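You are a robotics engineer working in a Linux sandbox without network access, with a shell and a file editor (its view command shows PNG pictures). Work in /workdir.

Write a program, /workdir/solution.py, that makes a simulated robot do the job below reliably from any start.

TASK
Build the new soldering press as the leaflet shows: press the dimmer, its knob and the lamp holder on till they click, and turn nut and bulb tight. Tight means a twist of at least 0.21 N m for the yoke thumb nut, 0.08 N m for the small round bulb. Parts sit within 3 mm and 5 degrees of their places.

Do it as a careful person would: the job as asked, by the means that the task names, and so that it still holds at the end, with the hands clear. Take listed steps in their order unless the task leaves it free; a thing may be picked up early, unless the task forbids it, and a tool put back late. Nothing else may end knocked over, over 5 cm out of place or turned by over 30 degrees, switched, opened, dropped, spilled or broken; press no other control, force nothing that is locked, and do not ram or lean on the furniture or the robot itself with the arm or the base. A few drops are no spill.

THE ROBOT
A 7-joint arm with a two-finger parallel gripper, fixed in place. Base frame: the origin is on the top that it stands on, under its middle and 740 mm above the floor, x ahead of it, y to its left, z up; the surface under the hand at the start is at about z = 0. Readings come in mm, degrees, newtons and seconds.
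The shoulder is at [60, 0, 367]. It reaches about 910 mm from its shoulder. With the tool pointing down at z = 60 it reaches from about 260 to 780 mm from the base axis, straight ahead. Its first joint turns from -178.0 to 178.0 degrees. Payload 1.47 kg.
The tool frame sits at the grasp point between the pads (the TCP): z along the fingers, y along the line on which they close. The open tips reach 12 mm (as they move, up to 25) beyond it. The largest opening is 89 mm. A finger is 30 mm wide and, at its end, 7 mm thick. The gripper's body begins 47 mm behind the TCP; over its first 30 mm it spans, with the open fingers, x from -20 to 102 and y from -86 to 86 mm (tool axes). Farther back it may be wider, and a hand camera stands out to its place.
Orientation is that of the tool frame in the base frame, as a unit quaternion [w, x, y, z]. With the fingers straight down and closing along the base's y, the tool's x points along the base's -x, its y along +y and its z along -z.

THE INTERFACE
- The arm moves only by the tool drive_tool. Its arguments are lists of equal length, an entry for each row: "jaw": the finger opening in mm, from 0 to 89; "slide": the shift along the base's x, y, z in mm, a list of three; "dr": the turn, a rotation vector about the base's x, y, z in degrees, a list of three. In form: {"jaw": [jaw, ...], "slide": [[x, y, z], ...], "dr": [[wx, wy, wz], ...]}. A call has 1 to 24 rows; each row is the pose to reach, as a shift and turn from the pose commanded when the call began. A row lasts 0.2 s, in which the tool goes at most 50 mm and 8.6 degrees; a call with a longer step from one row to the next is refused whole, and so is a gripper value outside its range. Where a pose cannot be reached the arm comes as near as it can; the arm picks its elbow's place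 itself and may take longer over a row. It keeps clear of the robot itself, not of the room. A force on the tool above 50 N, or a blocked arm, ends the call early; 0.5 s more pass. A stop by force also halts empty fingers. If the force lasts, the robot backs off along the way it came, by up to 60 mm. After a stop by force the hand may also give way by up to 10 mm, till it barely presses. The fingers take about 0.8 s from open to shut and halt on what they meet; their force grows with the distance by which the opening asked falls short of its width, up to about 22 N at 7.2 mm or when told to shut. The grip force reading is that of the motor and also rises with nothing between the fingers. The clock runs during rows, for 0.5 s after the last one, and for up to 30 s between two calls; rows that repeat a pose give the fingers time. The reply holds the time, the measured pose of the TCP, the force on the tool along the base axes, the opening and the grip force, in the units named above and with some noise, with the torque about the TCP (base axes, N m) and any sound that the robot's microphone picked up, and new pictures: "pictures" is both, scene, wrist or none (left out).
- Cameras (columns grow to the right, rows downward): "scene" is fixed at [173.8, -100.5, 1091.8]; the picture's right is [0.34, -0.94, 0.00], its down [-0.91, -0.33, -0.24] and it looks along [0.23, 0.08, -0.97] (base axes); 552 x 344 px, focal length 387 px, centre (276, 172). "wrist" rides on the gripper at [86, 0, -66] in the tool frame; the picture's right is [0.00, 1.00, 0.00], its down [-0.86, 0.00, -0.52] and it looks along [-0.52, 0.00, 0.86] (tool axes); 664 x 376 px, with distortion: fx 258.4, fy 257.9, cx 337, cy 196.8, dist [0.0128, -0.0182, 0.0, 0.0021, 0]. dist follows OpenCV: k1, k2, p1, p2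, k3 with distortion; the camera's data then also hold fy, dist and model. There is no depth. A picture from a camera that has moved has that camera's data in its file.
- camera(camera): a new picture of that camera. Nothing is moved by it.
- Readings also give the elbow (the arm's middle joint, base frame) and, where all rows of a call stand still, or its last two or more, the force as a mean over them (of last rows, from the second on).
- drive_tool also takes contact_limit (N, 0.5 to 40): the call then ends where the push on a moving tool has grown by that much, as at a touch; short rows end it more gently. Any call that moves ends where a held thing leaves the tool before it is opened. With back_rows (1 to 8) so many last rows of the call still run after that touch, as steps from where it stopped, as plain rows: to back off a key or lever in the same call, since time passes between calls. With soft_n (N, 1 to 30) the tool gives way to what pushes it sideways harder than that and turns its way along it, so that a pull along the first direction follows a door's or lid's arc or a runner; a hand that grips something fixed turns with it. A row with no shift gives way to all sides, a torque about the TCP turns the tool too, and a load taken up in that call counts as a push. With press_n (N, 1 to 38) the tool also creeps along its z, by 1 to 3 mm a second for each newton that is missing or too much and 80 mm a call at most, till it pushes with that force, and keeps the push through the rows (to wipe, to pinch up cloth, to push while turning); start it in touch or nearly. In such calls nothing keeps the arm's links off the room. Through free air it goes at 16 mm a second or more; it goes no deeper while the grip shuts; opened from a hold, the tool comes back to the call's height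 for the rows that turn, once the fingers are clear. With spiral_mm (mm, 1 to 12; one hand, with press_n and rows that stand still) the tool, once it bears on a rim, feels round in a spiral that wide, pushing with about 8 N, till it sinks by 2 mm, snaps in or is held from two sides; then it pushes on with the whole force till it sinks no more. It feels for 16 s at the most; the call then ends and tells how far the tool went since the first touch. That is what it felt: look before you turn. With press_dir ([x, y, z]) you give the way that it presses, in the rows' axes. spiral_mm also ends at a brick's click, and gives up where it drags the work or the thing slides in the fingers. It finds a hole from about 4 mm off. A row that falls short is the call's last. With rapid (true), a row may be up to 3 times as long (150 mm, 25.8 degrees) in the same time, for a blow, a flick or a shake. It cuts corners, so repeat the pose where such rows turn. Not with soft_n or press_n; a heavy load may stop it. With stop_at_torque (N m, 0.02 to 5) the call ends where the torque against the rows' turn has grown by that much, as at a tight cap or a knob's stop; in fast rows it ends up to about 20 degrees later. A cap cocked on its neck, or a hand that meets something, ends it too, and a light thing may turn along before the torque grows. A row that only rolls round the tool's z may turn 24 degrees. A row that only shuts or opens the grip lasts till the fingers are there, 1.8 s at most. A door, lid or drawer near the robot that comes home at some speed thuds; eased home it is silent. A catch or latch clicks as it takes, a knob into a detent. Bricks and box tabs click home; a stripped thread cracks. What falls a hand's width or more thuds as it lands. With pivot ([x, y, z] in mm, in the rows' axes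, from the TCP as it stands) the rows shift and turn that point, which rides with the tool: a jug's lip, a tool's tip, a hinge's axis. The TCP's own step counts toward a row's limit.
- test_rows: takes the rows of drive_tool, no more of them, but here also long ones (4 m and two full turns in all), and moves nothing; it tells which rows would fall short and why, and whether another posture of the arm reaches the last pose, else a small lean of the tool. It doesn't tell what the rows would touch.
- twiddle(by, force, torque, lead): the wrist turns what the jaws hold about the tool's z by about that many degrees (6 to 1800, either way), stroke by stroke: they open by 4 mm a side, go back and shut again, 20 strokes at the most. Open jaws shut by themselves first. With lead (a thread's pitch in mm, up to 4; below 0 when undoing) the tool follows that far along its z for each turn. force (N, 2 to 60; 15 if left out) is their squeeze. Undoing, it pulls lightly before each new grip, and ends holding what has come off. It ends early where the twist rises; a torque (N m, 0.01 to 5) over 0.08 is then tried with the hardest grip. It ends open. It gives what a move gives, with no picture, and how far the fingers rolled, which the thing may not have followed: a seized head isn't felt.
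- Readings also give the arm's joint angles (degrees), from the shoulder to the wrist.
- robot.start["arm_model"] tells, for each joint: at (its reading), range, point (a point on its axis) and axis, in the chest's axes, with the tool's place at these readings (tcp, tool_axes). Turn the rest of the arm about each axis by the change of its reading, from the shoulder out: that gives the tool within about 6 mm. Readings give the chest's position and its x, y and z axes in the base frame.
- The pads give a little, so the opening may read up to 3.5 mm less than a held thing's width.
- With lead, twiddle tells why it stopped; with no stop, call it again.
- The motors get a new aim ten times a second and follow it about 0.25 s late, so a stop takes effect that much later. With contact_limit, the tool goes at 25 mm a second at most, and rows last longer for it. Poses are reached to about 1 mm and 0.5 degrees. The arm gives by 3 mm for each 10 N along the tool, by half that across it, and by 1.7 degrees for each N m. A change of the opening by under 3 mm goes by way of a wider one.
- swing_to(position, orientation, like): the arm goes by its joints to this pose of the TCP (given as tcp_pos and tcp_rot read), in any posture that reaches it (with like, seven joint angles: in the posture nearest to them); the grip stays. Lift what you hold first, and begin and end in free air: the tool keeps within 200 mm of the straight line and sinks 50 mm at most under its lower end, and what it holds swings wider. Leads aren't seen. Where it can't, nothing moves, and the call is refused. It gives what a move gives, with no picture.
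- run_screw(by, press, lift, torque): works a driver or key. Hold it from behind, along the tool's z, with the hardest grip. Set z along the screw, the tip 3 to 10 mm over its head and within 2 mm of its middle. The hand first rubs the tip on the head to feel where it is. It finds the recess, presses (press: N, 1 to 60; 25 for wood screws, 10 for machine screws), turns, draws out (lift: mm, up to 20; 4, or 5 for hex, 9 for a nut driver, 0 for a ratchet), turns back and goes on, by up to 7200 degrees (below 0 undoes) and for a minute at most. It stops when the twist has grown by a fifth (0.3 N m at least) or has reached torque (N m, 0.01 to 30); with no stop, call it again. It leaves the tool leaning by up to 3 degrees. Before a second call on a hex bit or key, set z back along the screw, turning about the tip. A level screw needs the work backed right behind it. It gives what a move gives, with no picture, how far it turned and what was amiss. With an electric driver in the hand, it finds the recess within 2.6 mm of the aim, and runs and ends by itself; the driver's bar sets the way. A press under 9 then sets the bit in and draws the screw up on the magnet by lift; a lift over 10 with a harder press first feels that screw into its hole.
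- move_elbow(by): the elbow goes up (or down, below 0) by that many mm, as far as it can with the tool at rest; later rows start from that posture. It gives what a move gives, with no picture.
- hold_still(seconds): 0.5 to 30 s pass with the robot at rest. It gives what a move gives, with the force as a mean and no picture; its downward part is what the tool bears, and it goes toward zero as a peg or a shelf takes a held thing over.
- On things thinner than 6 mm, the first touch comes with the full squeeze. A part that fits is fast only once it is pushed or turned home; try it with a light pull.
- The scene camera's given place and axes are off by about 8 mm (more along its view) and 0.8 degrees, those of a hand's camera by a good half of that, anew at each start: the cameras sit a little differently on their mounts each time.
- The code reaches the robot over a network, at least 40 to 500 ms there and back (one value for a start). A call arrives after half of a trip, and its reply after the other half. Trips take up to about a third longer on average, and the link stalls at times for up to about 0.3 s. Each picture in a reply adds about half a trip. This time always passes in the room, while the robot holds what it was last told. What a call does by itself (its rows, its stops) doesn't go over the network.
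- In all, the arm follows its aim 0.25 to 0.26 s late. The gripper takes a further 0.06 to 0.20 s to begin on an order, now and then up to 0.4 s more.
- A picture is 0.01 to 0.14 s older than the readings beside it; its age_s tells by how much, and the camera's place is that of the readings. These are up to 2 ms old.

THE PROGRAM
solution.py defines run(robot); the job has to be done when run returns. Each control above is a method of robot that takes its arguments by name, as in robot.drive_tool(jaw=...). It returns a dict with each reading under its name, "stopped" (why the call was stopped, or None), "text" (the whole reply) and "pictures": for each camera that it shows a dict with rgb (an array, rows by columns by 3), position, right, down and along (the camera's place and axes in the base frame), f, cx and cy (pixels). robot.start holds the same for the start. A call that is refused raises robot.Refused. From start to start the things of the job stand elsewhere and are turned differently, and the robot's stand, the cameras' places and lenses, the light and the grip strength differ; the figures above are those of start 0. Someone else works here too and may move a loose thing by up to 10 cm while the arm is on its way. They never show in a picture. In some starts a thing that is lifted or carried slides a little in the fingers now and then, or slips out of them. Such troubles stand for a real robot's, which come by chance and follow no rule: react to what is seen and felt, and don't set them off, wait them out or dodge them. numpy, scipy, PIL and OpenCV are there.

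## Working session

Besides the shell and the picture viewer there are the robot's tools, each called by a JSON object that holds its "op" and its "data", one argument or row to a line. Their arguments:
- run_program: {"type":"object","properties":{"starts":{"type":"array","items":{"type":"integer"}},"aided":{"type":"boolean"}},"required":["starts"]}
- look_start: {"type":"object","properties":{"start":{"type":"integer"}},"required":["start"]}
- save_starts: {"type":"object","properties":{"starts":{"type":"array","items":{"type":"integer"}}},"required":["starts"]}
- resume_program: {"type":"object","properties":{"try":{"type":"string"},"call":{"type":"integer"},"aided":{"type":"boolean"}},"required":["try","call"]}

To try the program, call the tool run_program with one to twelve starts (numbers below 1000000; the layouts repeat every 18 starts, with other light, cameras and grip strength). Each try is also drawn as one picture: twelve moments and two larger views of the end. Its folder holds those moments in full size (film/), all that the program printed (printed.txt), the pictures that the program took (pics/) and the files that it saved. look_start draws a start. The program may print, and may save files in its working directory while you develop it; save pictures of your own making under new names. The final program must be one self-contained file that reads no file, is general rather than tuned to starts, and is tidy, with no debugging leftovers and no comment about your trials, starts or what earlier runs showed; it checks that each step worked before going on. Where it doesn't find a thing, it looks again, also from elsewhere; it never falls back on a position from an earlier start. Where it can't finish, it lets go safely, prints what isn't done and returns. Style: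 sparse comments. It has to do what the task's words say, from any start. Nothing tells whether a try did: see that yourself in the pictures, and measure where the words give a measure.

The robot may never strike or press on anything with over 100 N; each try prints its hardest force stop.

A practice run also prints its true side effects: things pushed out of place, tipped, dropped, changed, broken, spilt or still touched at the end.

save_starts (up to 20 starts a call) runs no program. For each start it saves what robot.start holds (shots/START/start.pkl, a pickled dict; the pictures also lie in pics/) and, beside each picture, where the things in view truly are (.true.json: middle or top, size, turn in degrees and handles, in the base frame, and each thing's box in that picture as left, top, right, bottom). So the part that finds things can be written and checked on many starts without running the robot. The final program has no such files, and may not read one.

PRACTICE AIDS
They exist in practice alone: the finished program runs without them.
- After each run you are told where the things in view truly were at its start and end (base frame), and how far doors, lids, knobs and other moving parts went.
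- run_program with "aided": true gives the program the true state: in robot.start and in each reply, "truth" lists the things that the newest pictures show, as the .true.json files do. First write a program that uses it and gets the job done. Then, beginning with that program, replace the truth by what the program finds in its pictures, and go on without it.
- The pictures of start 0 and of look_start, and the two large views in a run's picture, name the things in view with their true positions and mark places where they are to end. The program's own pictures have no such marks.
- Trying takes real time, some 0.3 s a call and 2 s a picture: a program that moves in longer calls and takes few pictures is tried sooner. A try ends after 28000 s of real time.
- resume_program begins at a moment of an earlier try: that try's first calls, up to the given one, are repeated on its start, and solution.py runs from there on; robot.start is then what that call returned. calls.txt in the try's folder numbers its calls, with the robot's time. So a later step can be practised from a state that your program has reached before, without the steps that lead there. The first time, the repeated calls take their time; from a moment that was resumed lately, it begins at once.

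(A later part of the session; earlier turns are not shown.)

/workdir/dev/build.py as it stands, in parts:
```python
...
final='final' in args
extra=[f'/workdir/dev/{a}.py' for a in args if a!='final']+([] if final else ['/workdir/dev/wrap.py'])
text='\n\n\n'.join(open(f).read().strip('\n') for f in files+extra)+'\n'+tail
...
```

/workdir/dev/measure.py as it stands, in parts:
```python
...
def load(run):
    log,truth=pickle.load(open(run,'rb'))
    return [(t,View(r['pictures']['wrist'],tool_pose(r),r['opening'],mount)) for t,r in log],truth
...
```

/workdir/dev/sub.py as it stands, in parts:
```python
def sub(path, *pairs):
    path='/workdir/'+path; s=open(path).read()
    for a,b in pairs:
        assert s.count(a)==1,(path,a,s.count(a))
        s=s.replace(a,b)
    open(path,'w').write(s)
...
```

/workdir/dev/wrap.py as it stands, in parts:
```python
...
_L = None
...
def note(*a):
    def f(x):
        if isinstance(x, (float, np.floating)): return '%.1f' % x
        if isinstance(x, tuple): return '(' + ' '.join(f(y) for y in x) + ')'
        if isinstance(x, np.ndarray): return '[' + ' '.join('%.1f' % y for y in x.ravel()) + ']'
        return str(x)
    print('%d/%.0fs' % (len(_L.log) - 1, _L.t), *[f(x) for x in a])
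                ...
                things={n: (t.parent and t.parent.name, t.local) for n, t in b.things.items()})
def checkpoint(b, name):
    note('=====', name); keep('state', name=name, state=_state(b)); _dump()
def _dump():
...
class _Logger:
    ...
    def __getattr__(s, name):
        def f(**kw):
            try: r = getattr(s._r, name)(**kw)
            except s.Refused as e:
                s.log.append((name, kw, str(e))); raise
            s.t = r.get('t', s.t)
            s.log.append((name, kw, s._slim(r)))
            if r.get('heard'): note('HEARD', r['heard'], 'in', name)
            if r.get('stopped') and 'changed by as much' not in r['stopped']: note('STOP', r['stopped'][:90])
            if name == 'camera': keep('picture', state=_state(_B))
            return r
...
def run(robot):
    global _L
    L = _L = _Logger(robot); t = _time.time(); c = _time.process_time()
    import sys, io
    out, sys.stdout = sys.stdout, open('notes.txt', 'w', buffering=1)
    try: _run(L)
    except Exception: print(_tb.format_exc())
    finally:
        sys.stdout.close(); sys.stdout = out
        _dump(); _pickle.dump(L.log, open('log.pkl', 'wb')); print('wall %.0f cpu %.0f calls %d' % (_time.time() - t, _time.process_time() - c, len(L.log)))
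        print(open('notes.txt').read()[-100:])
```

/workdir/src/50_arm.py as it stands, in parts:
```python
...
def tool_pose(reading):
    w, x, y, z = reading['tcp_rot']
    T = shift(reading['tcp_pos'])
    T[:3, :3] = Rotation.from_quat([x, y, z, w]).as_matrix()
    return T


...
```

```bash
cd /workdir && cat src/68_mount.py src/70_job.py
```

```text
# ---------------------------------------------------------------- mounting

def stairs(top, bottom, rims):
    """Heights on the way down, close together where something may be met."""
    heights = []
    while top > bottom or not heights:
        top = max(bottom, top - (1.3 if any(-3 < top - rim < 7.5 for rim in rims) else 3.5))
        heights.append(top)
    return heights


class Guess:
    """Where a hole may be, given the spots at which it was not. The fingers centre a part along their closing line."""
    GRID = np.stack(np.meshgrid(*[np.arange(-7, 7.1, 0.25)] * 2), -1)

    def __init__(self, closing):
        self.odds = (1 + ((self.GRID ** 2).sum(-1) + (self.GRID @ closing) ** 2) / 4) ** -2.2

    def next_after(self, missed):
        self.odds *= 1 - 0.9 * np.exp(-(np.linalg.norm(self.GRID - missed, axis=-1) / 0.7) ** 4)
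        return self.GRID.reshape(-1, 2)[cv2.GaussianBlur(self.odds, (0, 0), 2).argmax()]


class Fitter(Handler):
    def over_seat(self, step):
        return (inv(self.seat(step)) @ self.tool @ inv(self.grasp))[:3, 3]

    def hover(self, step):
        """Brings the held part over its seat and lines it up; gives the height at which it is to be let go."""
        part, parent = self.held, self.things[step.parent]
        for _ in range(4):
            cost, where = self.rate_seat(step, Grasps([self.grasp], [self.width], [0]))
            if not np.isfinite(cost[0]):
                raise Trouble(f'the {part.name} cannot be seated with this grasp')
            spin = inv(self.seat(step)) @ where[0]
            drop, spin[2, 3] = spin[2, 3], step.rims[0]
            planned = self.seat(step) @ spin @ self.grasp
            self.go(shift(HOVER * Z) @ planned)
            view = self.snap()
            if not self.refit(self.base, [view]):
                self.find_again(self.base)
                continue
            self.check_grasp(view)
            if parent is not self.base:
                self.refit(parent, [view])
            goal = self.seat(step) @ spin @ self.grasp
            if np.all(np.array(gap(goal, planned)) < (4, 3)):
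                goal = shift(6 * Z) @ goal
                self.rows(line(self.aim, goal, 5, 2) + [goal])
                self.settle(goal, 0.45, inv(self.grasp)[:3, 3])
                return step.thread[1] if step.thread else drop
        raise Trouble(f'the {part.name} could not be lined up')

    def lower(self, step, goal, tries):
        """Feels the held part down to this height over its seat; on a rim it tries spot after spot."""
        axes = self.seat(step)[:3, :3]
        inside = max(step.rims[-1] - 8, step.rims[-1] / 2)
        level, wanted, blocked, guess = np.inf, np.zeros(2), 0, None
        for _ in range(tries):
            top = self.over_seat(step)[2]
            heights = stairs(top, goal or -5, step.rims + [0])
            arrived = self.rows([shift((h - top) * axes[:, 2]) @ self.aim for h in heights],
                                contact_limit=7 if top < inside else 3.5)
            *spot, height = self.over_seat(step)
            note('  at', np.array(spot + [height]), 'F', self.force, '' if arrived else 'touch')
            if arrived or height < goal + 2.5:
                return True
            if height < level - 3:
                blocked, guess = 0, Guess((self.tool[:3, 1] @ axes)[:2])
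            level, blocked = height, blocked + 1
            if height < inside and blocked > 3:
                return True
            if height < inside or (blocked == 1 and min(abs(height - rim) for rim in step.rims) > 4):
                self.rows([shift(self.tool[:3, 3] - self.aim[:3, 3] + Z) @ self.aim])
                wanted = np.array(spot)
                continue
            last, wanted = wanted, guess.next_after(spot)
            lifted = shift(3 * axes[:, 2]) @ self.aim
            self.rows([lifted, lifted, shift(axes[:, :2] @ (wanted - (last + spot) / 2)) @ lifted])
        return False

    def insert(self, step):
        for tries in (14, 24, 36):
            if self.lower(step, self.hover(step), tries):
                return
            self.raise_by(step.rims[0] + HOVER - self.over_seat(step)[2], step=5)
        raise Trouble(f'the {step.part} does not go in')

    def press(self, clicks):
        """Pushes the gripped part down till so many snap joints hold; the push stays on for the release."""
        for force in (8, 12, 16):
            self.rows([self.aim] * 8, press_n=force, press_dir=[0, 0, -1])
            note('press', force, self.force, 'clicks', self.clicks, 'of', clicks)
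            if self.clicks >= clicks:
                break

    def press_again(self, part):
        grasps, poses = self.grasps_on(part), ways_round(part, part.pose)
        costs = rate(shift(-2 * Z) @ poses, grasps, self.obstacles(part), 4) + grasps.costs
        k, g = np.unravel_index(costs.argmin(), costs.shape)
        if not np.isfinite(costs[k, g]):
            raise Trouble(f'no grasp fits the {part.name}')
        self.reach(part, [], Hold(poses[k], grasps.poses[g], grasps.widths[g]))
        self.shut(part)
        self.press(self.clicks + 1)
        self.let_go()

    def secure(self):
        """Presses the mounted snap-on parts, the nearest first, until all have clicked and none has come off."""
        parts = [self.parts[name] for name, step in STEPS.items() if step.click and self.parts[name].parent]
        parts.sort(key=lambda part: np.linalg.norm(part.middle - self.tool[:3, 3]))
        for part in parts * 3:
            if self.clicks < len(parts):
                self.press_again(part)
        return self.clicks >= len(parts)

    def screw_grasp(self, part):
        """The tool's pose over a threaded part at the start of the longest free roll, its joints, and that roll."""
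        _, width, centre, half = part.grips[0]
        bite = 13 if half[2] == 0 else half[2]
        T = frame(Y, X, -Z, apply(part.pose, centre) + (tip_reach(width) - bite) * Z)
        T = T @ turn(Z, -first_guess(T[None])[0, 6])
        q = solve(T)[0][0]
        angles = np.arange(-165, 166, 5)
        poses = np.array([T @ turn(Z, a - q[6]) for a in angles])
        room = np.min([clearance(placed(shift(up * Z) @ poses, open_and_shut(width)), self.obstacles(part))
                       for up in (0, BACK / 2, BACK)], 0)
        runs = [run for free, group in groupby(range(len(angles)), lambda i: room[i] > 2.5) if free
                for run in [list(group)]]
        if not runs:
            raise Trouble(f'there is no room to turn the {part.name}')
        run = max(runs, key=len)
        return poses[run[0]], np.append(q[:6], angles[run[0]]), 5 * (len(run) - 1)

    def roll(self, angle):
        if not self.swing(self.tool @ turn(Z, angle), self.joints + np.eye(7)[6] * angle):
            raise Trouble(f'stopped while turning: {self.reading["stopped"]}')

    def twist(self):
        """The mean torque with which the part resists being turned clockwise."""
        return np.mean([self.call('hold_still', seconds=0.5)['ft_torque'][2] for _ in range(4)])

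    def follow(self, step, part, fall):
        """Fits the height of a threaded part that is expected to have gone down so far; gives that height."""
        seat = self.seat(step)
        start = shift(-min(fall, part.pose[2, 3] - seat[2, 3]) * Z) @ part.pose
        found = self.judge(part, start, [self.snap()], (0.2, 0.2, 1.5, 0.1, 0.1, 0.1))
        part.pose = found.pose if found.score > FOUND else start
        note('   follow %.2f' % found.score, (inv(seat) @ start)[:3, 3], (inv(seat) @ found.pose)[:3, 3])
        return part.pose[2, 3] - seat[2, 3]

    def screw(self, step):
        """Turns the part down and tight in strokes. A light grip, which slips, limits the torque."""
        part, (pitch, _, torque) = self.parts[step.part], step.thread
        self.width = width = part.grips[0][1]
        squeeze, there = 2.2, False
        for _ in range(40):
            clicks = self.clicks
            T, q, stroke = self.screw_grasp(part)
            stroke = min(stroke, 540 / pitch if squeeze == 2.2 else 25)
            if there:
                self.roll(q[6] - self.joints[6])
            else:
                self.set_jaw(width + SLACK)
                self.go(T @ shift(-BACK * Z), q)
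                if not self.touch(T, 4):
                    self.back_off()
                    raise Trouble(f'the fingers met something at the {part.name}')
            self.settle(T, 0.35)
            self.set_jaw(width + 3.5)
            self.set_jaw(width - squeeze)
            note('grip', self.opening, self.reading['grasp_force'], self.force, self.tool[:3, 3] - T[:3, 3], 'stroke', stroke)
            self.roll(stroke)
            twist = self.twist()
            note('turned', 'twist %.3f' % twist, self.force, self.tool[:3, 3] - T[:3, 3], 'clicks', self.clicks)
            self.set_jaw(width + SLACK)
            height = self.follow(step, part, pitch * stroke / 360)
            there = self.clicks >= clicks
            if not there:
                self.back_off()
                self.secure()
            elif twist > torque and height < 3:
                return self.back_off()
            elif twist > 0.05:
                squeeze = min(squeeze * np.clip(1.15 * torque / twist, 1.1, 2), 9)
        self.back_off()
        raise Trouble(f'the {part.name} does not come tight')
# ---------------------------------------------------------------- the job

class Builder(Fitter):
    def __init__(self, robot):
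        super().__init__(robot)
        self.done = set()

    def in_seat(self, step, views):
        """Whether the pictures show the part in its seat, or on its thread; if so it is kept there."""
        part, seat = self.parts[step.part], self.seat(step)
        places = seat @ part.spins
        place = min(places, key=lambda T: gap(T, part.pose)[1]) if part.local is not None else seat
        rests = [0] + step.rims[-1:] + ([4, 8] if step.thread else [])
        best = max((self.judge(part, place @ shift(h * Z), views, (1, 1, 2, 1.5, 1.5, 2)) for h in rests),
                   key=lambda f: f.score)
        x, y, height = (inv(seat) @ best.pose)[:3, 3]
        note('seated?', part.name, 'score %.2f support %.2f n %d' % (best.score, best.support, best.count), np.array([x, y, height]), 'tilt %.1f' % angle_between(best.pose[:3, 2], Z))
        limit = 11 if step.thread and step.part not in self.done else 2.8
        if best.score < FOUND or np.hypot(x, y) > 2.8 or abs(height) > limit or gap(best.pose, place)[1] > 4.5:
            return False
        part.put(part.levelled(best.pose), self.things[step.parent])
        return True

    def confirm(self, step, views):
        part = self.parts[step.part]
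        size = np.diff(part.shape.bounds, axis=0)[0]
        middle = apply(self.seat(step), part.shape.middle)
        for lean in (45, 35, 55):
            views = views + self.look(middle, 150 + 0.7 * size.max(), lean, views, part, size.min() / 2)
            if len(views) > 1 and self.in_seat(step, views[-2:]):
                return True
        return False

    def mount(self, step):
        """Takes the part to its seat, by way of the bench if it needs another grasp."""
        part = self.parts[step.part]
        for _ in range(4):
            views = self.locate(part)
            if self.sunk(part, part.pose) and gap(part.pose, self.seat(step))[0] < 12 and self.in_seat(step, views):
                return
            hold, stage = self.plan(step)
            self.take(part, views, hold)
            if stage is None:
                break
            self.set_down(stage)
        else:
            raise Trouble(f'the {part.name} could not be taken the right way round')
        self.insert(step)
        if step.click:
            self.press(sum(STEPS[name].click for name in self.done | {step.part}))
        self.let_go()
        if not self.confirm(step, [self.snap()]):
            raise Trouble(f'the {part.name} is not in its seat')

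    def assemble(self, step):
        self.mount(step)
        if step.thread:
            self.screw(step)
        if not self.secure():
            raise Trouble('a snap-on part does not click')
        self.done.add(step.part)

    def review(self):
        """Looks whether the base and what is mounted on it are still in place."""
        views = []
        for _ in range(3):
            views += self.look(apply(self.base.pose, (0, -10, 80)), 330, 40, views, self.base)
        if not self.refit(self.base, views):
            self.find_again(self.base)
        for name, step in STEPS.items():
            if name in self.done and not self.in_seat(step, views) and not self.confirm(step, []):
                self.done.remove(name)

    def recover(self, trouble):
        self.resume()
        if self.held:
            self.put_aside()
        if isinstance(trouble, Dropped):
            self.set_jaw(self.width + SLACK)
            self.touch(self.aim @ shift(-BACK * Z), 8)
        if isinstance(trouble, Dropped) or 'stopped' in str(trouble):
            self.review()

    def build(self):
        setbacks = dict.fromkeys(STEPS, 0)
        while len(self.done) < len(STEPS):
            step = next(step for name, step in STEPS.items() if name not in self.done)
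            checkpoint(self, step.part)
            try:
                self.assemble(step)
                if len(self.done) == len(STEPS):
                    self.review()
            except Trouble as trouble:
                print(f'{step.part}: {trouble}')
                setbacks[step.part] += 1
                if setbacks[step.part] > 5:
                    return
                with suppress(Trouble):
                    self.recover(trouble)

    def leave(self):
        if self.held:
            self.put_aside()
        self.look(apply(self.base.pose, (0, -60, 100)), 420, 20, subject=self.base)


def run(robot):
    builder = Builder(robot)
    try:
        restore(builder) or builder.survey()
        builder.build()
        builder.leave()
    except Trouble as trouble:
        print(trouble)
    missing = [name for name in STEPS if name not in builder.done]
    print('Not done: ' + ', '.join(missing) if missing else 'The press is built.')
```

```bash
cd /workdir && cat > /tmp/p.py <<'EOF'
exec(open('/workdir/dev/sub.py').read())
sub('/workdir/dev/wrap.py',
("def checkpoint(b, name):\n    note(", "class _Guard(BaseException): pass\nSTEP_LIMIT, RUN_LIMIT = 600, 3000\n_t0 = [None, None]\ndef checkpoint(b, name):\n    if _t0[1] != name: _t0[:] = _L.t, name\n    note("),
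("        def f(**kw):\n", "        def f(**kw):\n            if _t0[0] is not None and (s.t - _t0[0] > STEP_LIMIT or s.t - s.t0 > RUN_LIMIT): raise _Guard('TIME GUARD')\n"),
("s.t = 0\n", "s.t = s.t0 = robot.start.get('t', 0)\n"),
("    except Exception: print(", "    except (Exception, _Guard): print("),
)
EOF
python /tmp/p.py; cat dev/sub.py; cat dev/lib.py; cat dev/show.sh; cat dev/exp2.py; ls runs | tail -30; du -sh runs; df -h . | tail -1
```

```text
def sub(path, *pairs):
    path='/workdir/'+path; s=open(path).read()
    for a,b in pairs:
        assert s.count(a)==1,(path,a,s.count(a))
        s=s.replace(a,b)
    open(path,'w').write(s)
def cut(path,a,b,new):
    path='/workdir/'+path; s=open(path).read(); i=s.index(a); j=s.index(b,i) if b else len(s)
    open(path,'w').write(s[:i]+new+s[j:])
import sys,glob,pickle,time,json,os
for _f in sorted(glob.glob('/workdir/src/*.py')): exec(compile(open(_f).read(),_f,'exec'))
np.set_printoptions(precision=2,suppress=True,linewidth=170)
def rundir(run): return '/workdir/runs/%03d_start%d'%run
def load_log(run):
    log=pickle.load(open(rundir(run)+'/log.pkl','rb'))
    for n,kw,r in log:
        if isinstance(r,dict):
            for p in (r.get('pictures') or {}).values(): p['rgb']=cv2.imdecode(p['rgb'],-1)
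    return log
def log_views(log,mount):
    out=[]; last=None
    for i,(n,kw,r) in enumerate(log):
        if not isinstance(r,dict): continue
        if 'tcp_pos' in r: last=r
        if 'wrist' in (r.get('pictures') or {}):
            v=View(r['pictures']['wrist'],mount,tool_pose(last),last['opening']); v.call=i; out.append(v)
    return out
def gam(im,g=.7): return (255*(im/255.)**g).astype(np.uint8)
def draw(view,items,size=400,screens=(),span=None,text=None,centre=None):
    P=[view.visible(s,T,screens)[0] for s,T in items]; U=view.project(np.vstack(P))
    if not len(U) and centre is None: return np.zeros((size,size,3),np.uint8)
    c=(U.max(0)+U.min(0))/2 if centre is None else view.project(centre); k=size/(span or ((U.max(0)-U.min(0)).max()+16))
    M=np.array([[k,0,size/2-k*c[0]],[0,k,size/2-k*c[1]]])
    im=cv2.warpAffine(gam(view.rgb),M,(size,size),flags=cv2.INTER_CUBIC)
    for u in U@M[:,:2].T+M[:,2]: cv2.circle(im,tuple(int(a*8) for a in u),7,(0,255,255),-1,cv2.LINE_AA,3)
    if text: cv2.putText(im,text,(3,14),0,.45,(255,255,0),1)
    return im
def overlay(view,items,text=None,k=1):
    im=cv2.resize(gam(view.rgb),None,fx=k,fy=k,interpolation=cv2.INTER_CUBIC)
    for s,T in items:
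        for u in view.project(view.visible(s,T)[0]): cv2.circle(im,tuple(int(((a+.5)*k-.5)*8) for a in u),5,(0,255,255),-1,cv2.LINE_AA,3)
    if text: cv2.putText(im,text,(5,20),0,.7,(255,255,0),2)
    return im
def sheet(ims,name='v/a.png',n=4):
    ims=list(ims)
    while len(ims)%n: ims.append(ims[0]*0)
    cv2.imwrite('/workdir/'+name,np.vstack([np.hstack(ims[k:k+n]) for k in range(0,len(ims),n)])[:,:,::-1])
SURVEYS=[(8,s) for s in range(11)]+[(9,12),(9,14),(9,17)]
def survey(run):
    log=load_log(run); B,mount=pickle.load(open(rundir(run)+'/cal.pkl','rb'))
    lens=Lens(); lens.mount=mount; V=log_views(log,lens)[1:]; truth={}; lens.gain=(YELLOW/np.median(np.vstack([v.colours(base_shape(),B)[0] for v in V]),0)).astype(np.float32)
    for n,kw,r in log:
        if isinstance(r,dict):
            for t in r.get('truth') or []:
                truth.setdefault((t['name'],round(t['centre'][0]/8),round(t['centre'][1]/8)),t)
    return V,B,list(truth.values())
def mosaic(V,T,xr,yr,z=0,cell=2,grid=100,screens=()):
    g=np.stack(np.broadcast_arrays(np.arange(*xr,cell),np.arange(yr[1],yr[0],-cell)[:,None],float(z)),-1); P=apply(T,g)
    acc=0;W=1e-9
    for v in V:
        u=v.project(P).astype(np.float32); w=cv2.remap(v.open_sight(screens),u,None,1)*np.maximum(unit(v.eye-P)[...,2],0)**30
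        acc=acc+v.sample(v.rgb,u)*w[...,None]; W=W+w
    im=gam(acc/W[...,None])
    for x in range(-1000,1001,grid):
        i=int((x-xr[0])/cell); j=int((yr[1]-x)/cell)
        cv2.line(im,(i,0),(i,8),(0,0,255)); cv2.putText(im,str(x),(i-10,20),0,.35,(0,0,255)); cv2.line(im,(0,j),(8,j),(0,0,255)); cv2.putText(im,str(x),(10,j+4),0,.35,(0,0,255))
        for y in range(-1000,1001,grid): cv2.circle(im,(i,int((yr[1]-y)/cell)),1,(0,0,255),-1)
    return im
NAMES={'pegged anvil':'anvil','plug nest':'nest','dimmer unit':'dimmer','heat knob':'knob','yoke thumb nut':'nut','pine carriage':'carriage','top yoke':'yoke','heat guard':'guard','plug-in lamp holder':'holder','small round bulb':'bulb','guide rod':'rod','nylon spacer':'spacer','return spring':'spring','press iron':'iron'}
def truth_pose(t):
    n=NAMES[t['name']]
    return shift(t['centre'])@turn(Z,t['yaw'])@shift(0,{'carriage':28,'yoke':-23.5}.get(n,0),-t['size'][2]/2)
exec('def fitdims'+open('/workdir/dev/measure.py').read().split('def fitdims')[1])
def side(v,T,w,z0,z1,k=4,step=10):
    P,axis=T[:3,3],T[:3,2]
    d=unit(P+axis*(z0+z1)/2-v.eye); u=unit(np.cross(d,axis))
    g=np.stack(np.meshgrid(np.arange(-w,w,1/k),np.arange(z1,z0,-1/k)),-1); Q=P+g[...,:1]*u+g[...,1:]*axis
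    im=gam(v.sample(v.rgb,v.project(Q)),.6)
    for z in range(int(np.ceil(z0/step))*step,int(z1),step):
        y=int((z1-z)*k); cv2.line(im,(0,y),(8,y),(0,255,255),1); cv2.putText(im,str(z),(10,y+4),0,.35,(0,255,255),1)
    for x in range(-20,21,5): cv2.line(im,(int((x+w)*k),0),(int((x+w)*k),12 if x%10==0 else 6),(0,255,255),1)
    return im
def note(*a): pass
def keep(*a,**k): pass
class FakeRobot:
    start=dict(tcp_rot=[0,0,1,0],tcp_pos=[400,0,300],ft_force=[0,0,0])
class Run:
    """A logged run: r.view(call), r.world(call) -> Builder as it was when that picture was taken."""
    def __init__(s,n,start):
        s.log=load_log((n,start)); s.marks=pickle.load(open(rundir((n,start))+'/marks.pkl','rb')); s.start=start
        s.states={m['call']:m['state'] for m in s.marks if m['kind']=='picture'}
        s.lens=Lens(); last=s.states[max(s.states)]; s.lens.mount,s.lens.gain=last['mount'],last['gain']
        s.views={v.call:v for v in log_views(s.log,s.lens)}
    def world(s,call):
        st=s.states[min(c for c in s.states if c>=call)] if call<=max(s.states) else s.states[max(s.states)]; b=Builder(FakeRobot); b.lens=s.lens
        b.zones,b.aim,b.jaw,b.done,b.width,b.grasp=(st[k] for k in('zones','aim','jaw','done','width','grasp')); b.held=b.things.get(st['held'])
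        for n,(p,T) in st['things'].items(): b.things[n].parent,b.things[n].local=b.things.get(p),T
        b.reading=[r for n,k,r in s.log[:call+1] if isinstance(r,dict) and 'tcp_pos' in r][-1]
        return b
    def truth(s,call,name):
        return [t for t in s.log[call][2].get('truth') or [] if NAMES.get(t['name'])==name.split()[-1]]
    def calls(s,a,b):
        for i in range(a,b):
            n,kw,r=s.log[i]
            k={x:(y if x not in('slide','dr','jaw') else np.round(y[-1],1)) for x,y in kw.items()}
            if not isinstance(r,dict): print(i,n,k,r); continue
            if 'tcp_pos' not in r: print(i,n); continue
            print(i,n,len(kw.get('jaw',[])),*['%s=%s'%x for x in k.items() if x[0] not in('position','orientation','like')],'->',r['t'],r['tcp_pos'],r.get('mean force') or r['ft_force'],r['opening'],r.get('heard',''),(r['stopped'] or '')[:40])
#!/bin/bash
# show.sh RUN START [grep -v pattern]
sed -E "s/[\"']stopped in row [0-9]*: the force on the tool changed[^]]*/TOUCH/; s/'mean force: [^']*',? ?//; s/stopped in row [0-9]*: //; s/; the commanded pose is now the measured one//; s/the tool went since the first touch/went/; s/np.float64//g" runs/$(printf %03d $1)_start$2/notes.txt | grep -v "${3:-XXXX}" | cut -c1-${4:-190}
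def _tr(b):
    t = [t for t in b.robot.log[-1][2].get('truth') or [] if any(w in t['name'] for w in ('bulb', 'holder', 'nut'))]
    return [(t['name'][-4:], t['centre'][2], t['yaw'], t['tilt']) for t in t if t['centre'][2] > 35]
def _rep(b, st, tag):
    note(tag, (inv(b.seat(st)) @ b.tool @ inv(b.grasp))[:3, 3], 'F', b.force, 'M', np.array(b.reading['ft_torque']) * 100, b.reading.get('heard') or '', (b.reading['stopped'] or '')[17:45], *_tr(b))
def run(robot):
    b = Builder(robot); restore(b); S = {s.part: s for s in STEPS}; st = S['bulb']
    b.resume(); b.jaw = 54; b.held = None
    goal = b.tool; goal[:3, 3] = (429.4, 169.1, 108); goal = about(goal[:3, 3], swing_onto(goal[:3, 2], -Z)) @ goal
    def rep(tag): note(tag, b.tool[:3, 3] - goal[:3, 3], b.joints, 'F', b.force, 'M', np.array(b.reading['ft_torque']) * 100, b.opening, b.reading['grasp_force'], b.reading.get('heard') or '', (b.reading['stopped'] or '')[17:45], *_tr(b))
    def settle():
        for k in range(8):
            e = (goal[:3, 3] - b.tool[:3, 3]) * (1, 1, 0); rep('settle')
            if np.linalg.norm(e) < 0.35: break
            b.rows([shift(0.7 * e) @ b.aim], contact_limit=5)
    def roll(a):
        b.swing(b.tool @ turn(Z, a), b.joints + (0, 0, 0, 0, 0, 0, a)); rep('roll')
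    b.rows([goal]); settle()
    for a in (-5, -20): roll(a)
    b.set_jaw(48); rep('near'); b.set_jaw(42); rep('shut')
    for k in range(14):
        roll(4)
        if b.reading.get('heard'): break
    b.set_jaw(50); rep('open'); P = b.aim
    for y in np.arange(2, 8, 0.5):
        b.rows([P @ shift(0, y, 0)] * 3, contact_limit=30); rep('side %.1f' % y)
        if b.reading.get('heard'): break
    b.straight(P); b.raise_by(40); b.snap()
008_start7
008_start8
008_start9
009_start11
009_start12
009_start13
009_start14
009_start15
009_start16
009_start17
010_start12
010_start7
011_start0
011_start14
011_start17
011_start6
011_start7
012_start7
013_start7
014_start7
015_start7
016_start7
017_start7
018_start7
019_start0
019_start10
019_start12
019_start14
019_start3
019_start7
2.0G	runs
/dev/vda        252G  3.4G   78G   5% /Traceback (most recent call last):
  File "/tmp/p.py", line 2, in <module>
    sub('/workdir/dev/wrap.py',
    ~~~^^^^^^^^^^^^^^^^^^^^^^^^
    ("def checkpoint(b, name):\n    note(", "class _Guard(BaseException): pass\nSTEP_LIMIT, RUN_LIMIT = 600, 3000\n_t0 = [None, None]\ndef checkpoint(b, name):\n    if _t0[1] != name: _t0[:] = _L.t, name\n    note("),
    ^^^^^^^^^^^^^^^^^^^^^^^^^^^^^^^^^^^^^^^^^^^^^^^^^^^^^^^^^^^^^^^^^^^^^^^^^^^^^^^^^^^^^^^^^^^^^^^^^^^^^^^^^^^^^^^^^^^^^^^^^^^^^^^^^^^^^^^^^^^^^^^^^^^^^^^^^^^^^^^^^^^^^^^^^^^^^^^^^^^^^^^^^^^^^^^^^^^^^^^^^^^^^^^^^^^^^
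    ...<2 lines>...
    ("    except Exception: print(", "    except (Exception, _Guard): print("),
    ^^^^^^^^^^^^^^^^^^^^^^^^^^^^^^^^^^^^^^^^^^^^^^^^^^^^^^^^^^^^^^^^^^^^^^^^^^^
    )
    ^
  File "<string>", line 2, in sub
FileNotFoundError: [Errno 2] No such file or directory: '/workdir//workdir/dev/wrap.py'
```

```bash
cd /workdir && awk '/===== bulb/{f=1} f' runs/019_start7/notes.txt | head -90 | cut -c1-200
```

```text
276/437s ===== bulb
285/450s close bulb 2 score 0.99 support 0.69 n 169 (3.2 3.5) [1.0 0.6]
285/450s plan bulb slant 0 hold 4.0 take 0.0 ahead 0.1  [0.0 0.0 61.8]
291/464s before bulb score 0.52 support 0.45 n 86 (0.3 0.6) (0.7 0.8)
296/473s closed 44.4 44.6 25.0 [-0.1 -0.0 0.1]
297/473s in hand bulb n 94 0.22 [-0.2 -0.2 -0.2] -0.2 0.22 [-0.2 -0.2 -0.2] -0.2
302/484s refit base 0.74 n 496 [0.2 -0.0 -0.0] [-0.0 -0.0 0.1]
302/484s in hand bulb n 94 0.34 [-0.3 -0.1 -0.1] -0.1 0.47 [-1.8 -0.2 1.3] -0.1
302/484s refit holder 0.65 n 120 [0.2 -0.6 0.2] [0.1 -0.0 0.0]
304/489s   at [-0.4 -0.4 15.5] F [1.0 -1.4 0.2] touch
306/491s   at [-0.3 -1.5 16.4] F [0.0 0.1 0.7] touch
308/494s   at [1.1 -0.3 15.7] F [0.8 -0.2 0.6] touch
310/497s   at [-0.8 0.8 12.0] F [0.4 0.2 0.7] 
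317/506s seated? bulb score 0.94 support 0.66 n 160 [0.2 -0.1 7.0] tilt 1.0
328/522s HEARD pop in drive_tool
328/522s grip 44.5 4.0 [-0.0 0.6 0.1] [0.0 0.0 1.2] stroke 150.0
333/531s turned twist 0.002 [-0.3 0.2 0.3] [-0.1 0.2 1.0] clicks 2
335/532s    follow 0.60 [-0.3 0.1 5.4] [-0.6 0.7 6.8]
341/541s before holder score 0.83 support 0.58 n 106 (2.3 0.9) (2.3 0.9)
348/550s HEARD snap in drive_tool
348/550s closed 34.7 36 25.3 [-1.8 -0.3 0.4]
349/552s press 8 [-5.0 -1.8 7.7] clicks 3 of 4
350/555s press 12 [-6.2 -2.6 12.0] clicks 3 of 4
351/557s press 16 [-6.9 -3.1 15.6] clicks 3 of 4
363/576s HEARD pop in drive_tool
363/576s grip 44.6 4.8 [0.3 -0.5 0.5] [0.0 -0.3 -0.0] stroke 150.0
368/585s turned twist -0.020 [0.2 -0.1 -0.1] [-0.3 -0.5 -0.0] clicks 2
370/586s    follow 0.16 [-0.3 0.1 3.9] [-0.2 -0.1 6.4]
376/595s before holder score 0.84 support 0.59 n 105 (0.8 0.9) (0.8 0.9)
382/604s HEARD snap in drive_tool
382/604s closed 35.9 36 24.9 [1.8 0.0 0.4]
383/606s press 8 [0.5 -0.7 7.8] clicks 3 of 4
384/609s press 12 [-0.6 -0.9 11.4] clicks 3 of 4
385/611s press 16 [-2.0 -1.5 16.0] clicks 3 of 4
395/628s HEARD pop in drive_tool
395/628s grip 44.4 5.9 [0.0 -1.6 0.7] [-0.3 0.1 0.5] stroke 150.0
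400/638s turned twist -0.005 [0.5 -0.7 0.7] [-0.2 -0.0 1.2] clicks 2
402/639s    follow 0.21 [-0.3 0.1 2.4] [-0.3 0.2 1.3]
408/647s before holder score 0.96 support 0.71 n 100 (1.4 1.2) (1.4 1.2)
414/655s closed 35.2 36 24.7 [0.2 -0.0 -0.1]
415/658s HEARD snap in drive_tool
415/658s press 8 [-1.9 -0.8 7.1] clicks 3 of 3
431/681s HEARD pop in drive_tool
431/681s grip 43.8 3.9 [0.2 -1.7 0.7] [0.3 -0.0 0.1] stroke 150.0
436/690s turned twist 0.007 [0.2 -0.7 -0.1] [0.1 -0.4 0.6] clicks 2
438/691s    follow 0.19 [-0.3 0.1 0.9] [-0.1 -0.1 -0.1]
444/701s before holder score 0.93 support 0.68 n 101 (4.7 0.6) (4.7 0.6)
449/709s closed 35.5 36 25.1 [0.1 0.1 0.1]
450/711s HEARD snap in drive_tool
450/711s press 8 [-2.1 -1.9 7.1] clicks 3 of 3
465/736s HEARD pop in drive_tool
466/738s grip 44.3 5.0 [0.1 0.1 0.2] [0.4 -0.5 0.2] stroke 150.0
471/746s turned twist -0.002 [-0.8 0.5 2.3] [0.4 -0.3 0.3] clicks 2
473/748s    follow 0.27 [-0.3 0.1 0.0] [-0.2 -0.1 1.4]
479/756s before holder score 0.89 support 0.64 n 102 (3.9 0.6) (3.9 0.6)
489/769s closed 35.7 36 24.8 [0.0 -0.1 0.2]
490/772s HEARD snap in drive_tool
490/772s press 8 [-2.1 -0.2 7.6] clicks 3 of 3
501/790s grip 44.4 6.0 [-0.2 -1.6 0.4] [-0.0 -0.7 0.4] stroke 150.0
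502/794s HEARD pop in swing_to
506/799s turned twist 0.000 [0.1 0.0 -0.2] [0.1 -0.2 0.4] clicks 2
508/800s    follow 0.24 [-0.3 0.1 0.0] [-0.2 -0.0 1.7]
513/808s before holder score 0.83 support 0.58 n 89 (1.5 0.4) (1.5 0.4)
522/820s closed 35.0 36 24.5 [-0.0 -0.1 0.2]
523/822s HEARD snap in drive_tool
523/822s press 8 [-2.1 -1.1 7.7] clicks 3 of 3
533/840s grip 44.4 4.0 [-0.3 -0.4 0.2] [0.3 -0.1 0.0] stroke 150.0
534/844s HEARD pop in swing_to
538/849s turned twist 0.000 [-0.1 -0.3 1.2] [0.5 -0.1 0.5] clicks 2
540/850s    follow 0.31 [-0.3 0.1 0.0] [-0.3 0.2 3.4]
546/860s before holder score 0.93 support 0.68 n 101 (2.2 0.3) (2.2 0.3)
556/872s closed 35.9 36 25.2 [-0.2 -0.1 0.5]
557/875s HEARD snap in drive_tool
557/875s press 8 [-4.6 -2.1 7.5] clicks 3 of 3
569/896s HEARD pop in drive_tool
569/896s grip 44.4 3.9 [-0.1 1.2 1.3] [-0.2 -0.4 1.4] stroke 150.0
574/905s turned twist 0.015 [-0.4 -0.0 0.3] [-0.2 0.2 1.9] clicks 2
576/907s    follow 0.26 [-0.3 0.1 0.0] [-0.3 -0.1 0.2]
582/915s before holder score 0.91 support 0.66 n 101 (4.6 1.1) (4.6 1.1)
587/923s closed 35.8 36 24.5 [0.0 -0.0 0.1]
588/926s HEARD snap in drive_tool
588/926s press 8 [-2.2 -2.0 7.2] clicks 3 of 3
604/949s grip 44.4 4.3 [0.1 -1.5 0.5] [-0.2 -1.5 0.1] stroke 150.0
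605/953s HEARD pop in swing_to
609/958s turned twist 0.003 [0.1 0.1 0.2] [0.2 -1.7 0.1] clicks 2
611/959s    follow 0.23 [-0.3 0.1 0.0] [-0.2 0.0 -0.7]
616/967s before holder score 0.79 support 0.54 n 84 (2.6 0.5) (2.6 0.5)
620/974s HEARD snap in drive_tool
620/974s closed 34.8 36 24.1 [-0.2 0.4 0.0]
621/976s press 8 [-2.9 -1.0 8.2] clicks 3 of 4
```

```bash
cd /workdir && sed -i "s#'/workdir/dev/wrap.py'#'dev/wrap.py'#" /tmp/p.py && python /tmp/p.py && cat > /tmp/a.py <<'EOF'
exec(open('/workdir/dev/lib.py').read())
import pickle
log=pickle.load(open('/workdir/runs/019_start7/log.pkl','rb'))
log=log[:700]
pickle.dump(log,open('/workdir/runs/019_start7/log.pkl','wb'))
for i in range(296,470):
    n,kw,r=log[i]
    if not isinstance(r,dict): print(i,n,r); continue
    tr=[(t['name'][-6:],t['centre'],t.get('yaw'),t.get('tilt')) for t in r.get('truth') or [] if any(w in t['name'] for w in('bulb','holder'))]
    if 'tcp_pos' not in r: print(i,n,tr); continue
    T=tool_pose(r)
    print(i,n[:5],kw.get('jaw',[0])[-1].__round__(1),r['t'],r['tcp_pos'],'z',T[:2,2].round(3),'F',r['ft_force'],r['opening'],r.get('heard',''),tr)
EOF
python /tmp/a.py | cut -c1-250 | sed -n '14,60p;66,80p'
```

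```text
309 drive 0.0 495.6 [428.2, 169.6, 126.6] z [-0.    0.01] F [-0.3, 0.6, 0.0] 44.4  [('holder', [429.0, 169.0, 43.0], 101.0, 0)]
310 drive 0.0 497.0 [428.9, 168.7, 119.4] z [-0.    0.01] F [0.4, 0.2, 0.7] 44.4  [('holder', [429.0, 169.0, 43.0], 101.0, 0)]
311 drive 55.6 498.4 [429.0, 168.7, 118.5] z [-0. -0.] F [-0.7, -0.2, -0.4] 55.8  [('holder', [429.0, 169.0, 43.0], 101.0, 0)]
312 drive 55.6 500.2 [428.4, 169.2, 163.4] z [-0. -0.] F [0.5, -0.1, -0.9] 55.8  [('holder', [429.0, 169.0, 43.0], 101.0, 0)]
313 camera [('holder', [429.0, 169.0, 43.0], 101.0, 0)]
314 drive 55.6 501.9 [427.7, 169.5, 192.3] z [-0. -0.] F [-1.2, 0.3, -0.4] 55.8  [('holder', [429.0, 169.0, 43.0], 101.0, 0)]
315 swing 0 504.2 [462.2, 108.1, 192.3] z [-0.19  0.65] F [0.6, 1.0, -0.4] 55.8  [('holder', [429.0, 169.0, 43.0], 101.0, 0)]
316 drive 55.6 505.5 [462.7, 108.4, 151.7] z [-0.19  0.65] F [-0.4, 0.1, 0.0] 55.8  [('holder', [429.0, 169.0, 43.0], 101.0, 0)]
317 camera [('holder', [429.0, 169.0, 43.0], 101.0, 0), ('d bulb', [429.0, 169.0, 87.0], -144.0, 0)]
318 drive 55.6 507.0 [462.5, 108.3, 151.9] z [-0.19  0.65] F [-0.1, 0.3, -0.3] 55.8  [('holder', [429.0, 169.0, 43.0], 101.0, 0), ('d bulb', [429.0, 169.0, 87.0], -144.0, 0)]
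319 drive 55.6 508.3 [463.7, 106.8, 193.0] z [-0.18  0.65] F [0.1, 0.1, 0.9] 55.8  [('holder', [429.0, 169.0, 43.0], 101.0, 0), ('d bulb', [429.0, 169.0, 87.0], -144.0, 0)]
320 swing 0 511.4 [429.6, 168.4, 191.9] z [-0. -0.] F [0.1, -0.6, 0.1] 55.8  [('holder', [429.0, 169.0, 43.0], 101.0, 0), ('d bulb', [429.0, 169.0, 87.0], -144.0, 0)]
321 drive 55.6 512.4 [429.6, 168.9, 156.8] z [-0.    0.01] F [0.7, 0.3, 0.2] 55.8  [('holder', [429.0, 169.0, 43.0], 101.0, 0), ('d bulb', [429.0, 169.0, 87.0], -144.0, 0)]
322 drive 55.6 515.0 [430.8, 166.9, 113.0] z [-0.    0.01] F [0.0, -0.7, 0.1] 55.8  [('holder', [429.0, 169.0, 43.0], 101.0, 0), ('d bulb', [429.0, 169.0, 87.0], -144.0, 0)]
323 drive 55.6 516.0 [429.2, 168.0, 111.8] z [-0.    0.01] F [-0.6, -0.1, -0.2] 55.8  [('holder', [429.0, 169.0, 43.0], 101.0, 0), ('d bulb', [429.0, 169.0, 87.0], -144.0, 0)]
324 drive 55.6 517.0 [429.4, 167.8, 112.8] z [-0.    0.01] F [0.5, 0.1, -0.2] 55.8  [('holder', [429.0, 169.0, 43.0], 101.0, 0), ('d bulb', [429.0, 169.0, 87.0], -144.0, 0)]
325 drive 55.6 518.0 [429.8, 169.2, 111.7] z [-0.    0.01] F [0.4, 0.1, -0.5] 55.8  [('holder', [429.0, 169.0, 43.0], 101.0, 0), ('d bulb', [429.0, 169.0, 87.0], -144.0, 0)]
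326 drive 55.6 519.0 [429.8, 168.4, 113.5] z [-0.    0.01] F [-0.2, 0.5, 0.1] 55.8  [('holder', [429.0, 169.0, 43.0], 101.0, 0), ('d bulb', [429.0, 169.0, 87.0], -144.0, 0)]
327 drive 48.1 520.2 [429.8, 168.5, 113.5] z [-0. -0.] F [0.3, -0.7, 0.4] 47.7  [('holder', [429.0, 169.0, 43.0], 101.0, 0), ('d bulb', [429.0, 169.0, 87.0], -144.0, 0)]
328 drive 42.4 521.9 [429.7, 168.3, 113.8] z [0. 0.] F [0.1, 1.5, 0.6] 44.5 pop [('holder', [429.0, 168.0, 43.0], 101.0, 0), ('d bulb', [429.0, 168.0, 87.0], -144.0, 0)]
329 swing 0 525.8 [429.6, 168.5, 113.6] z [-0.01  0.  ] F [-1.4, 1.0, -0.6] 44.0  [('holder', [430.0, 169.0, 43.0], -43.0, 0), ('d bulb', [430.0, 169.0, 87.0], 66.0, 0)]
330 hold_ 0 527.1 [429.6, 168.5, 113.6] z [-0.01  0.  ] F [0.2, 0.1, 0.0] 44.0  [('holder', [430.0, 169.0, 43.0], -43.0, 0), ('d bulb', [430.0, 169.0, 87.0], 66.0, 0)]
331 hold_ 0 528.4 [429.6, 168.5, 113.6] z [-0.01  0.  ] F [0.3, 0.7, -0.3] 44.0  [('holder', [430.0, 169.0, 43.0], -43.0, 0), ('d bulb', [430.0, 169.0, 87.0], 66.0, 0)]
332 hold_ 0 529.7 [429.6, 168.5, 113.6] z [-0.01  0.  ] F [-0.3, 0.7, -0.4] 44.0  [('holder', [430.0, 169.0, 43.0], -43.0, 0), ('d bulb', [430.0, 169.0, 87.0], 66.0, 0)]
333 hold_ 0 531.0 [429.6, 168.5, 113.6] z [-0.01  0.  ] F [-0.9, 0.1, -0.1] 44.0  [('holder', [430.0, 169.0, 43.0], -43.0, 0), ('d bulb', [430.0, 169.0, 87.0], 66.0, 0)]
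334 drive 55.6 532.3 [429.6, 168.5, 113.6] z [-0.01  0.  ] F [-0.7, 0.5, -0.1] 55.5  [('holder', [430.0, 169.0, 43.0], -43.0, 0), ('d bulb', [430.0, 169.0, 87.0], 66.0, 0)]
335 camera [('holder', [430.0, 169.0, 43.0], -43.0, 0), ('d bulb', [430.0, 169.0, 87.0], 66.0, 0)]
336 drive 55.6 534.6 [430.1, 167.8, 159.2] z [-0.01  0.  ] F [-0.5, -0.9, -0.9] 55.5  [('holder', [430.0, 169.0, 43.0], -43.0, 0), ('d bulb', [430.0, 169.0, 87.0], 66.0, 0)]
337 drive 47.0 536.4 [430.3, 167.8, 159.0] z [-0.01  0.  ] F [-0.7, 1.0, -0.3] 46.3  [('holder', [430.0, 169.0, 43.0], -43.0, 0), ('d bulb', [430.0, 169.0, 87.0], 66.0, 0)]
338 drive 47.0 537.6 [431.3, 168.0, 178.9] z [-0.01  0.  ] F [-0.2, 0.1, 0.2] 46.3  [('holder', [430.0, 169.0, 43.0], -43.0, 0), ('d bulb', [430.0, 169.0, 87.0], 66.0, 0)]
339 swing 0 539.4 [408.6, 205.0, 179.7] z [ 0.32 -0.56] F [-0.9, 0.3, 0.2] 46.3  [('holder', [430.0, 169.0, 43.0], -43.0, 0), ('d bulb', [430.0, 169.0, 87.0], 66.0, 0)]
340 drive 47.0 540.8 [408.7, 204.3, 101.4] z [ 0.32 -0.56] F [-0.5, -0.5, 0.3] 46.3  [('holder', [430.0, 169.0, 43.0], -43.0, 0), ('d bulb', [430.0, 169.0, 87.0], 66.0, 0)]
341 camera [('holder', [430.0, 169.0, 43.0], -43.0, 0)]
342 drive 47.0 542.2 [409.8, 202.9, 96.9] z [ 0.33 -0.56] F [-0.1, -0.6, 0.0] 46.3  [('holder', [430.0, 169.0, 43.0], -43.0, 0)]
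343 drive 47.0 544.6 [423.0, 182.0, 63.3] z [ 0.33 -0.56] F [0.0, -0.2, -0.2] 46.3  [('holder', [430.0, 169.0, 43.0], -43.0, 0)]
344 drive 47.0 545.6 [421.7, 182.7, 65.8] z [ 0.33 -0.56] F [-0.7, 0.0, 0.3] 46.3  [('holder', [430.0, 169.0, 43.0], -43.0, 0)]
345 drive 47.0 546.6 [421.6, 181.5, 65.4] z [ 0.33 -0.56] F [-1.1, 1.1, 0.7] 46.3  [('holder', [430.0, 169.0, 43.0], -43.0, 0)]
346 drive 47.0 547.6 [423.1, 182.5, 65.5] z [ 0.33 -0.56] F [-0.2, 0.3, 0.2] 46.3  [('holder', [430.0, 169.0, 43.0], -43.0, 0)]
347 drive 47.0 548.6 [423.0, 181.3, 65.5] z [ 0.33 -0.56] F [0.2, -0.7, 0.4] 46.3  [('holder', [430.0, 169.0, 43.0], -43.0, 0)]
348 drive 0.0 550.0 [422.1, 181.2, 66.1] z [ 0.32 -0.56] F [-3.1, -0.5, 0.9] 34.7 snap [('holder', [429.0, 169.0, 43.0], -43.0, 0)]
349 drive 0.0 552.4 [422.1, 181.2, 66.1] z [ 0.32 -0.56] F [-4.7, -0.6, 6.0] 34.7  [('holder', [429.0, 169.0, 43.0], -43.0, 0)]
350 drive 0.0 554.8 [422.1, 181.2, 66.0] z [ 0.32 -0.56] F [-6.3, -3.1, 13.4] 34.7  [('holder', [429.0, 169.0, 43.0], -43.0, 0)]
351 drive 0.0 557.2 [422.1, 181.3, 66.0] z [ 0.32 -0.56] F [-7.5, -1.8, 16.1] 34.7  [('holder', [429.0, 169.0, 43.0], -43.0, 0)]
352 drive 47.0 558.8 [422.1, 181.3, 66.0] z [ 0.32 -0.56] F [-0.3, 0.8, -0.2] 47.1  [('holder', [429.0, 169.0, 43.0], -43.0, 0)]
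353 drive 47.0 560.6 [408.4, 207.0, 94.4] z [ 0.32 -0.55] F [0.0, -0.3, 0.5] 47.1  [('holder', [429.0, 169.0, 43.0], -43.0, 0)]
354 drive 55.6 561.8 [408.7, 206.9, 94.3] z [ 0.32 -0.55] F [-0.4, 0.0, 0.2] 55.2  [('holder', [429.0, 169.0, 43.0], -43.0, 0)]
355 drive 55.6 563.4 [408.4, 206.2, 176.0] z [ 0.32 -0.55] F [0.2, 0.1, 0.1] 55.2  [('holder', [429.0, 169.0, 43.0], -43.0, 0)]
361 drive 55.6 573.6 [428.9, 170.3, 111.2] z [-0.    0.01] F [0.0, 0.1, -0.2] 55.2  [('holder', [429.0, 169.0, 43.0], -43.0, 0)]
362 drive 48.1 574.8 [428.8, 170.3, 111.1] z [-0.    0.01] F [0.1, -0.3, -0.5] 48.2  [('holder', [429.0, 169.0, 43.0], -43.0, 0)]
363 drive 42.4 576.0 [429.0, 170.1, 111.5] z [-0.  0.] F [0.1, -0.8, 0.9] 44.6 pop [('holder', [429.0, 170.0, 43.0], -43.0, 0)]
364 swing 0 579.9 [428.7, 169.9, 111.6] z [0. 0.] F [0.1, -0.2, 0.6] 44.6  [('holder', [429.0, 169.0, 43.0], -178.0, 0)]
365 hold_ 0 581.2 [428.7, 169.8, 111.5] z [-0.  0.] F [-0.9, -0.3, 0.0] 44.6  [('holder', [429.0, 169.0, 43.0], -178.0, 0)]
366 hold_ 0 582.5 [428.7, 169.9, 111.5] z [-0.  0.] F [0.5, 0.8, 0.1] 44.6  [('holder', [429.0, 169.0, 43.0], -178.0, 0)]
367 hold_ 0 583.8 [428.7, 169.9, 111.5] z [-0.  0.] F [0.0, 0.1, -0.1] 44.6  [('holder', [429.0, 169.0, 43.0], -178.0, 0)]
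368 hold_ 0 585.1 [428.7, 169.9, 111.5] z [-0.  0.] F [0.7, -0.3, -0.3] 44.6  [('holder', [429.0, 169.0, 43.0], -178.0, 0)]
369 drive 55.6 586.5 [428.7, 169.9, 111.5] z [-0.  0.] F [1.0, 1.3, -0.1] 55.5  [('holder', [429.0, 169.0, 43.0], -178.0, 0)]
370 camera [('holder', [429.0, 169.0, 43.0], -178.0, 0), ('d bulb', [429.0, 169.0, 87.0], -83.0, 0)]
371 drive 55.6 588.7 [427.4, 170.4, 156.0] z [0. 0.] F [0.3, 0.7, -0.6] 55.5  [('holder', [429.0, 169.0, 43.0], -178.0, 0), ('d bulb', [429.0, 169.0, 87.0], -83.0, 0)]
372 drive 47.0 590.5 [427.6, 170.4, 155.7] z [-0.  0.] F [-0.3, 0.2, -0.8] 47.0  [('holder', [429.0, 169.0, 43.0], -178.0, 0), ('d bulb', [429.0, 169.0, 87.0], -83.0, 0)]
373 drive 47.0 591.7 [426.5, 170.6, 175.6] z [0. 0.] F [-0.3, -0.6, -1.1] 47.0  [('holder', [429.0, 169.0, 43.0], -178.0, 0), ('d bulb', [429.0, 169.0, 87.0], -83.0, 0)]
374 swing 0 593.4 [418.7, 208.3, 176.9] z [ 0.17 -0.62] F [0.0, -0.2, -0.9] 47.0  [('holder', [429.0, 169.0, 43.0], -178.0, 0), ('d bulb', [429.0, 169.0, 87.0], -83.0, 0)]
375 drive 47.0 594.8 [417.7, 207.2, 96.2] z [ 0.17 -0.62] F [-0.6, 0.6, 0.6] 47.0  [('holder', [429.0, 169.0, 43.0], -178.0, 0), ('d bulb', [429.0, 169.0, 87.0], -83.0, 0)]
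```

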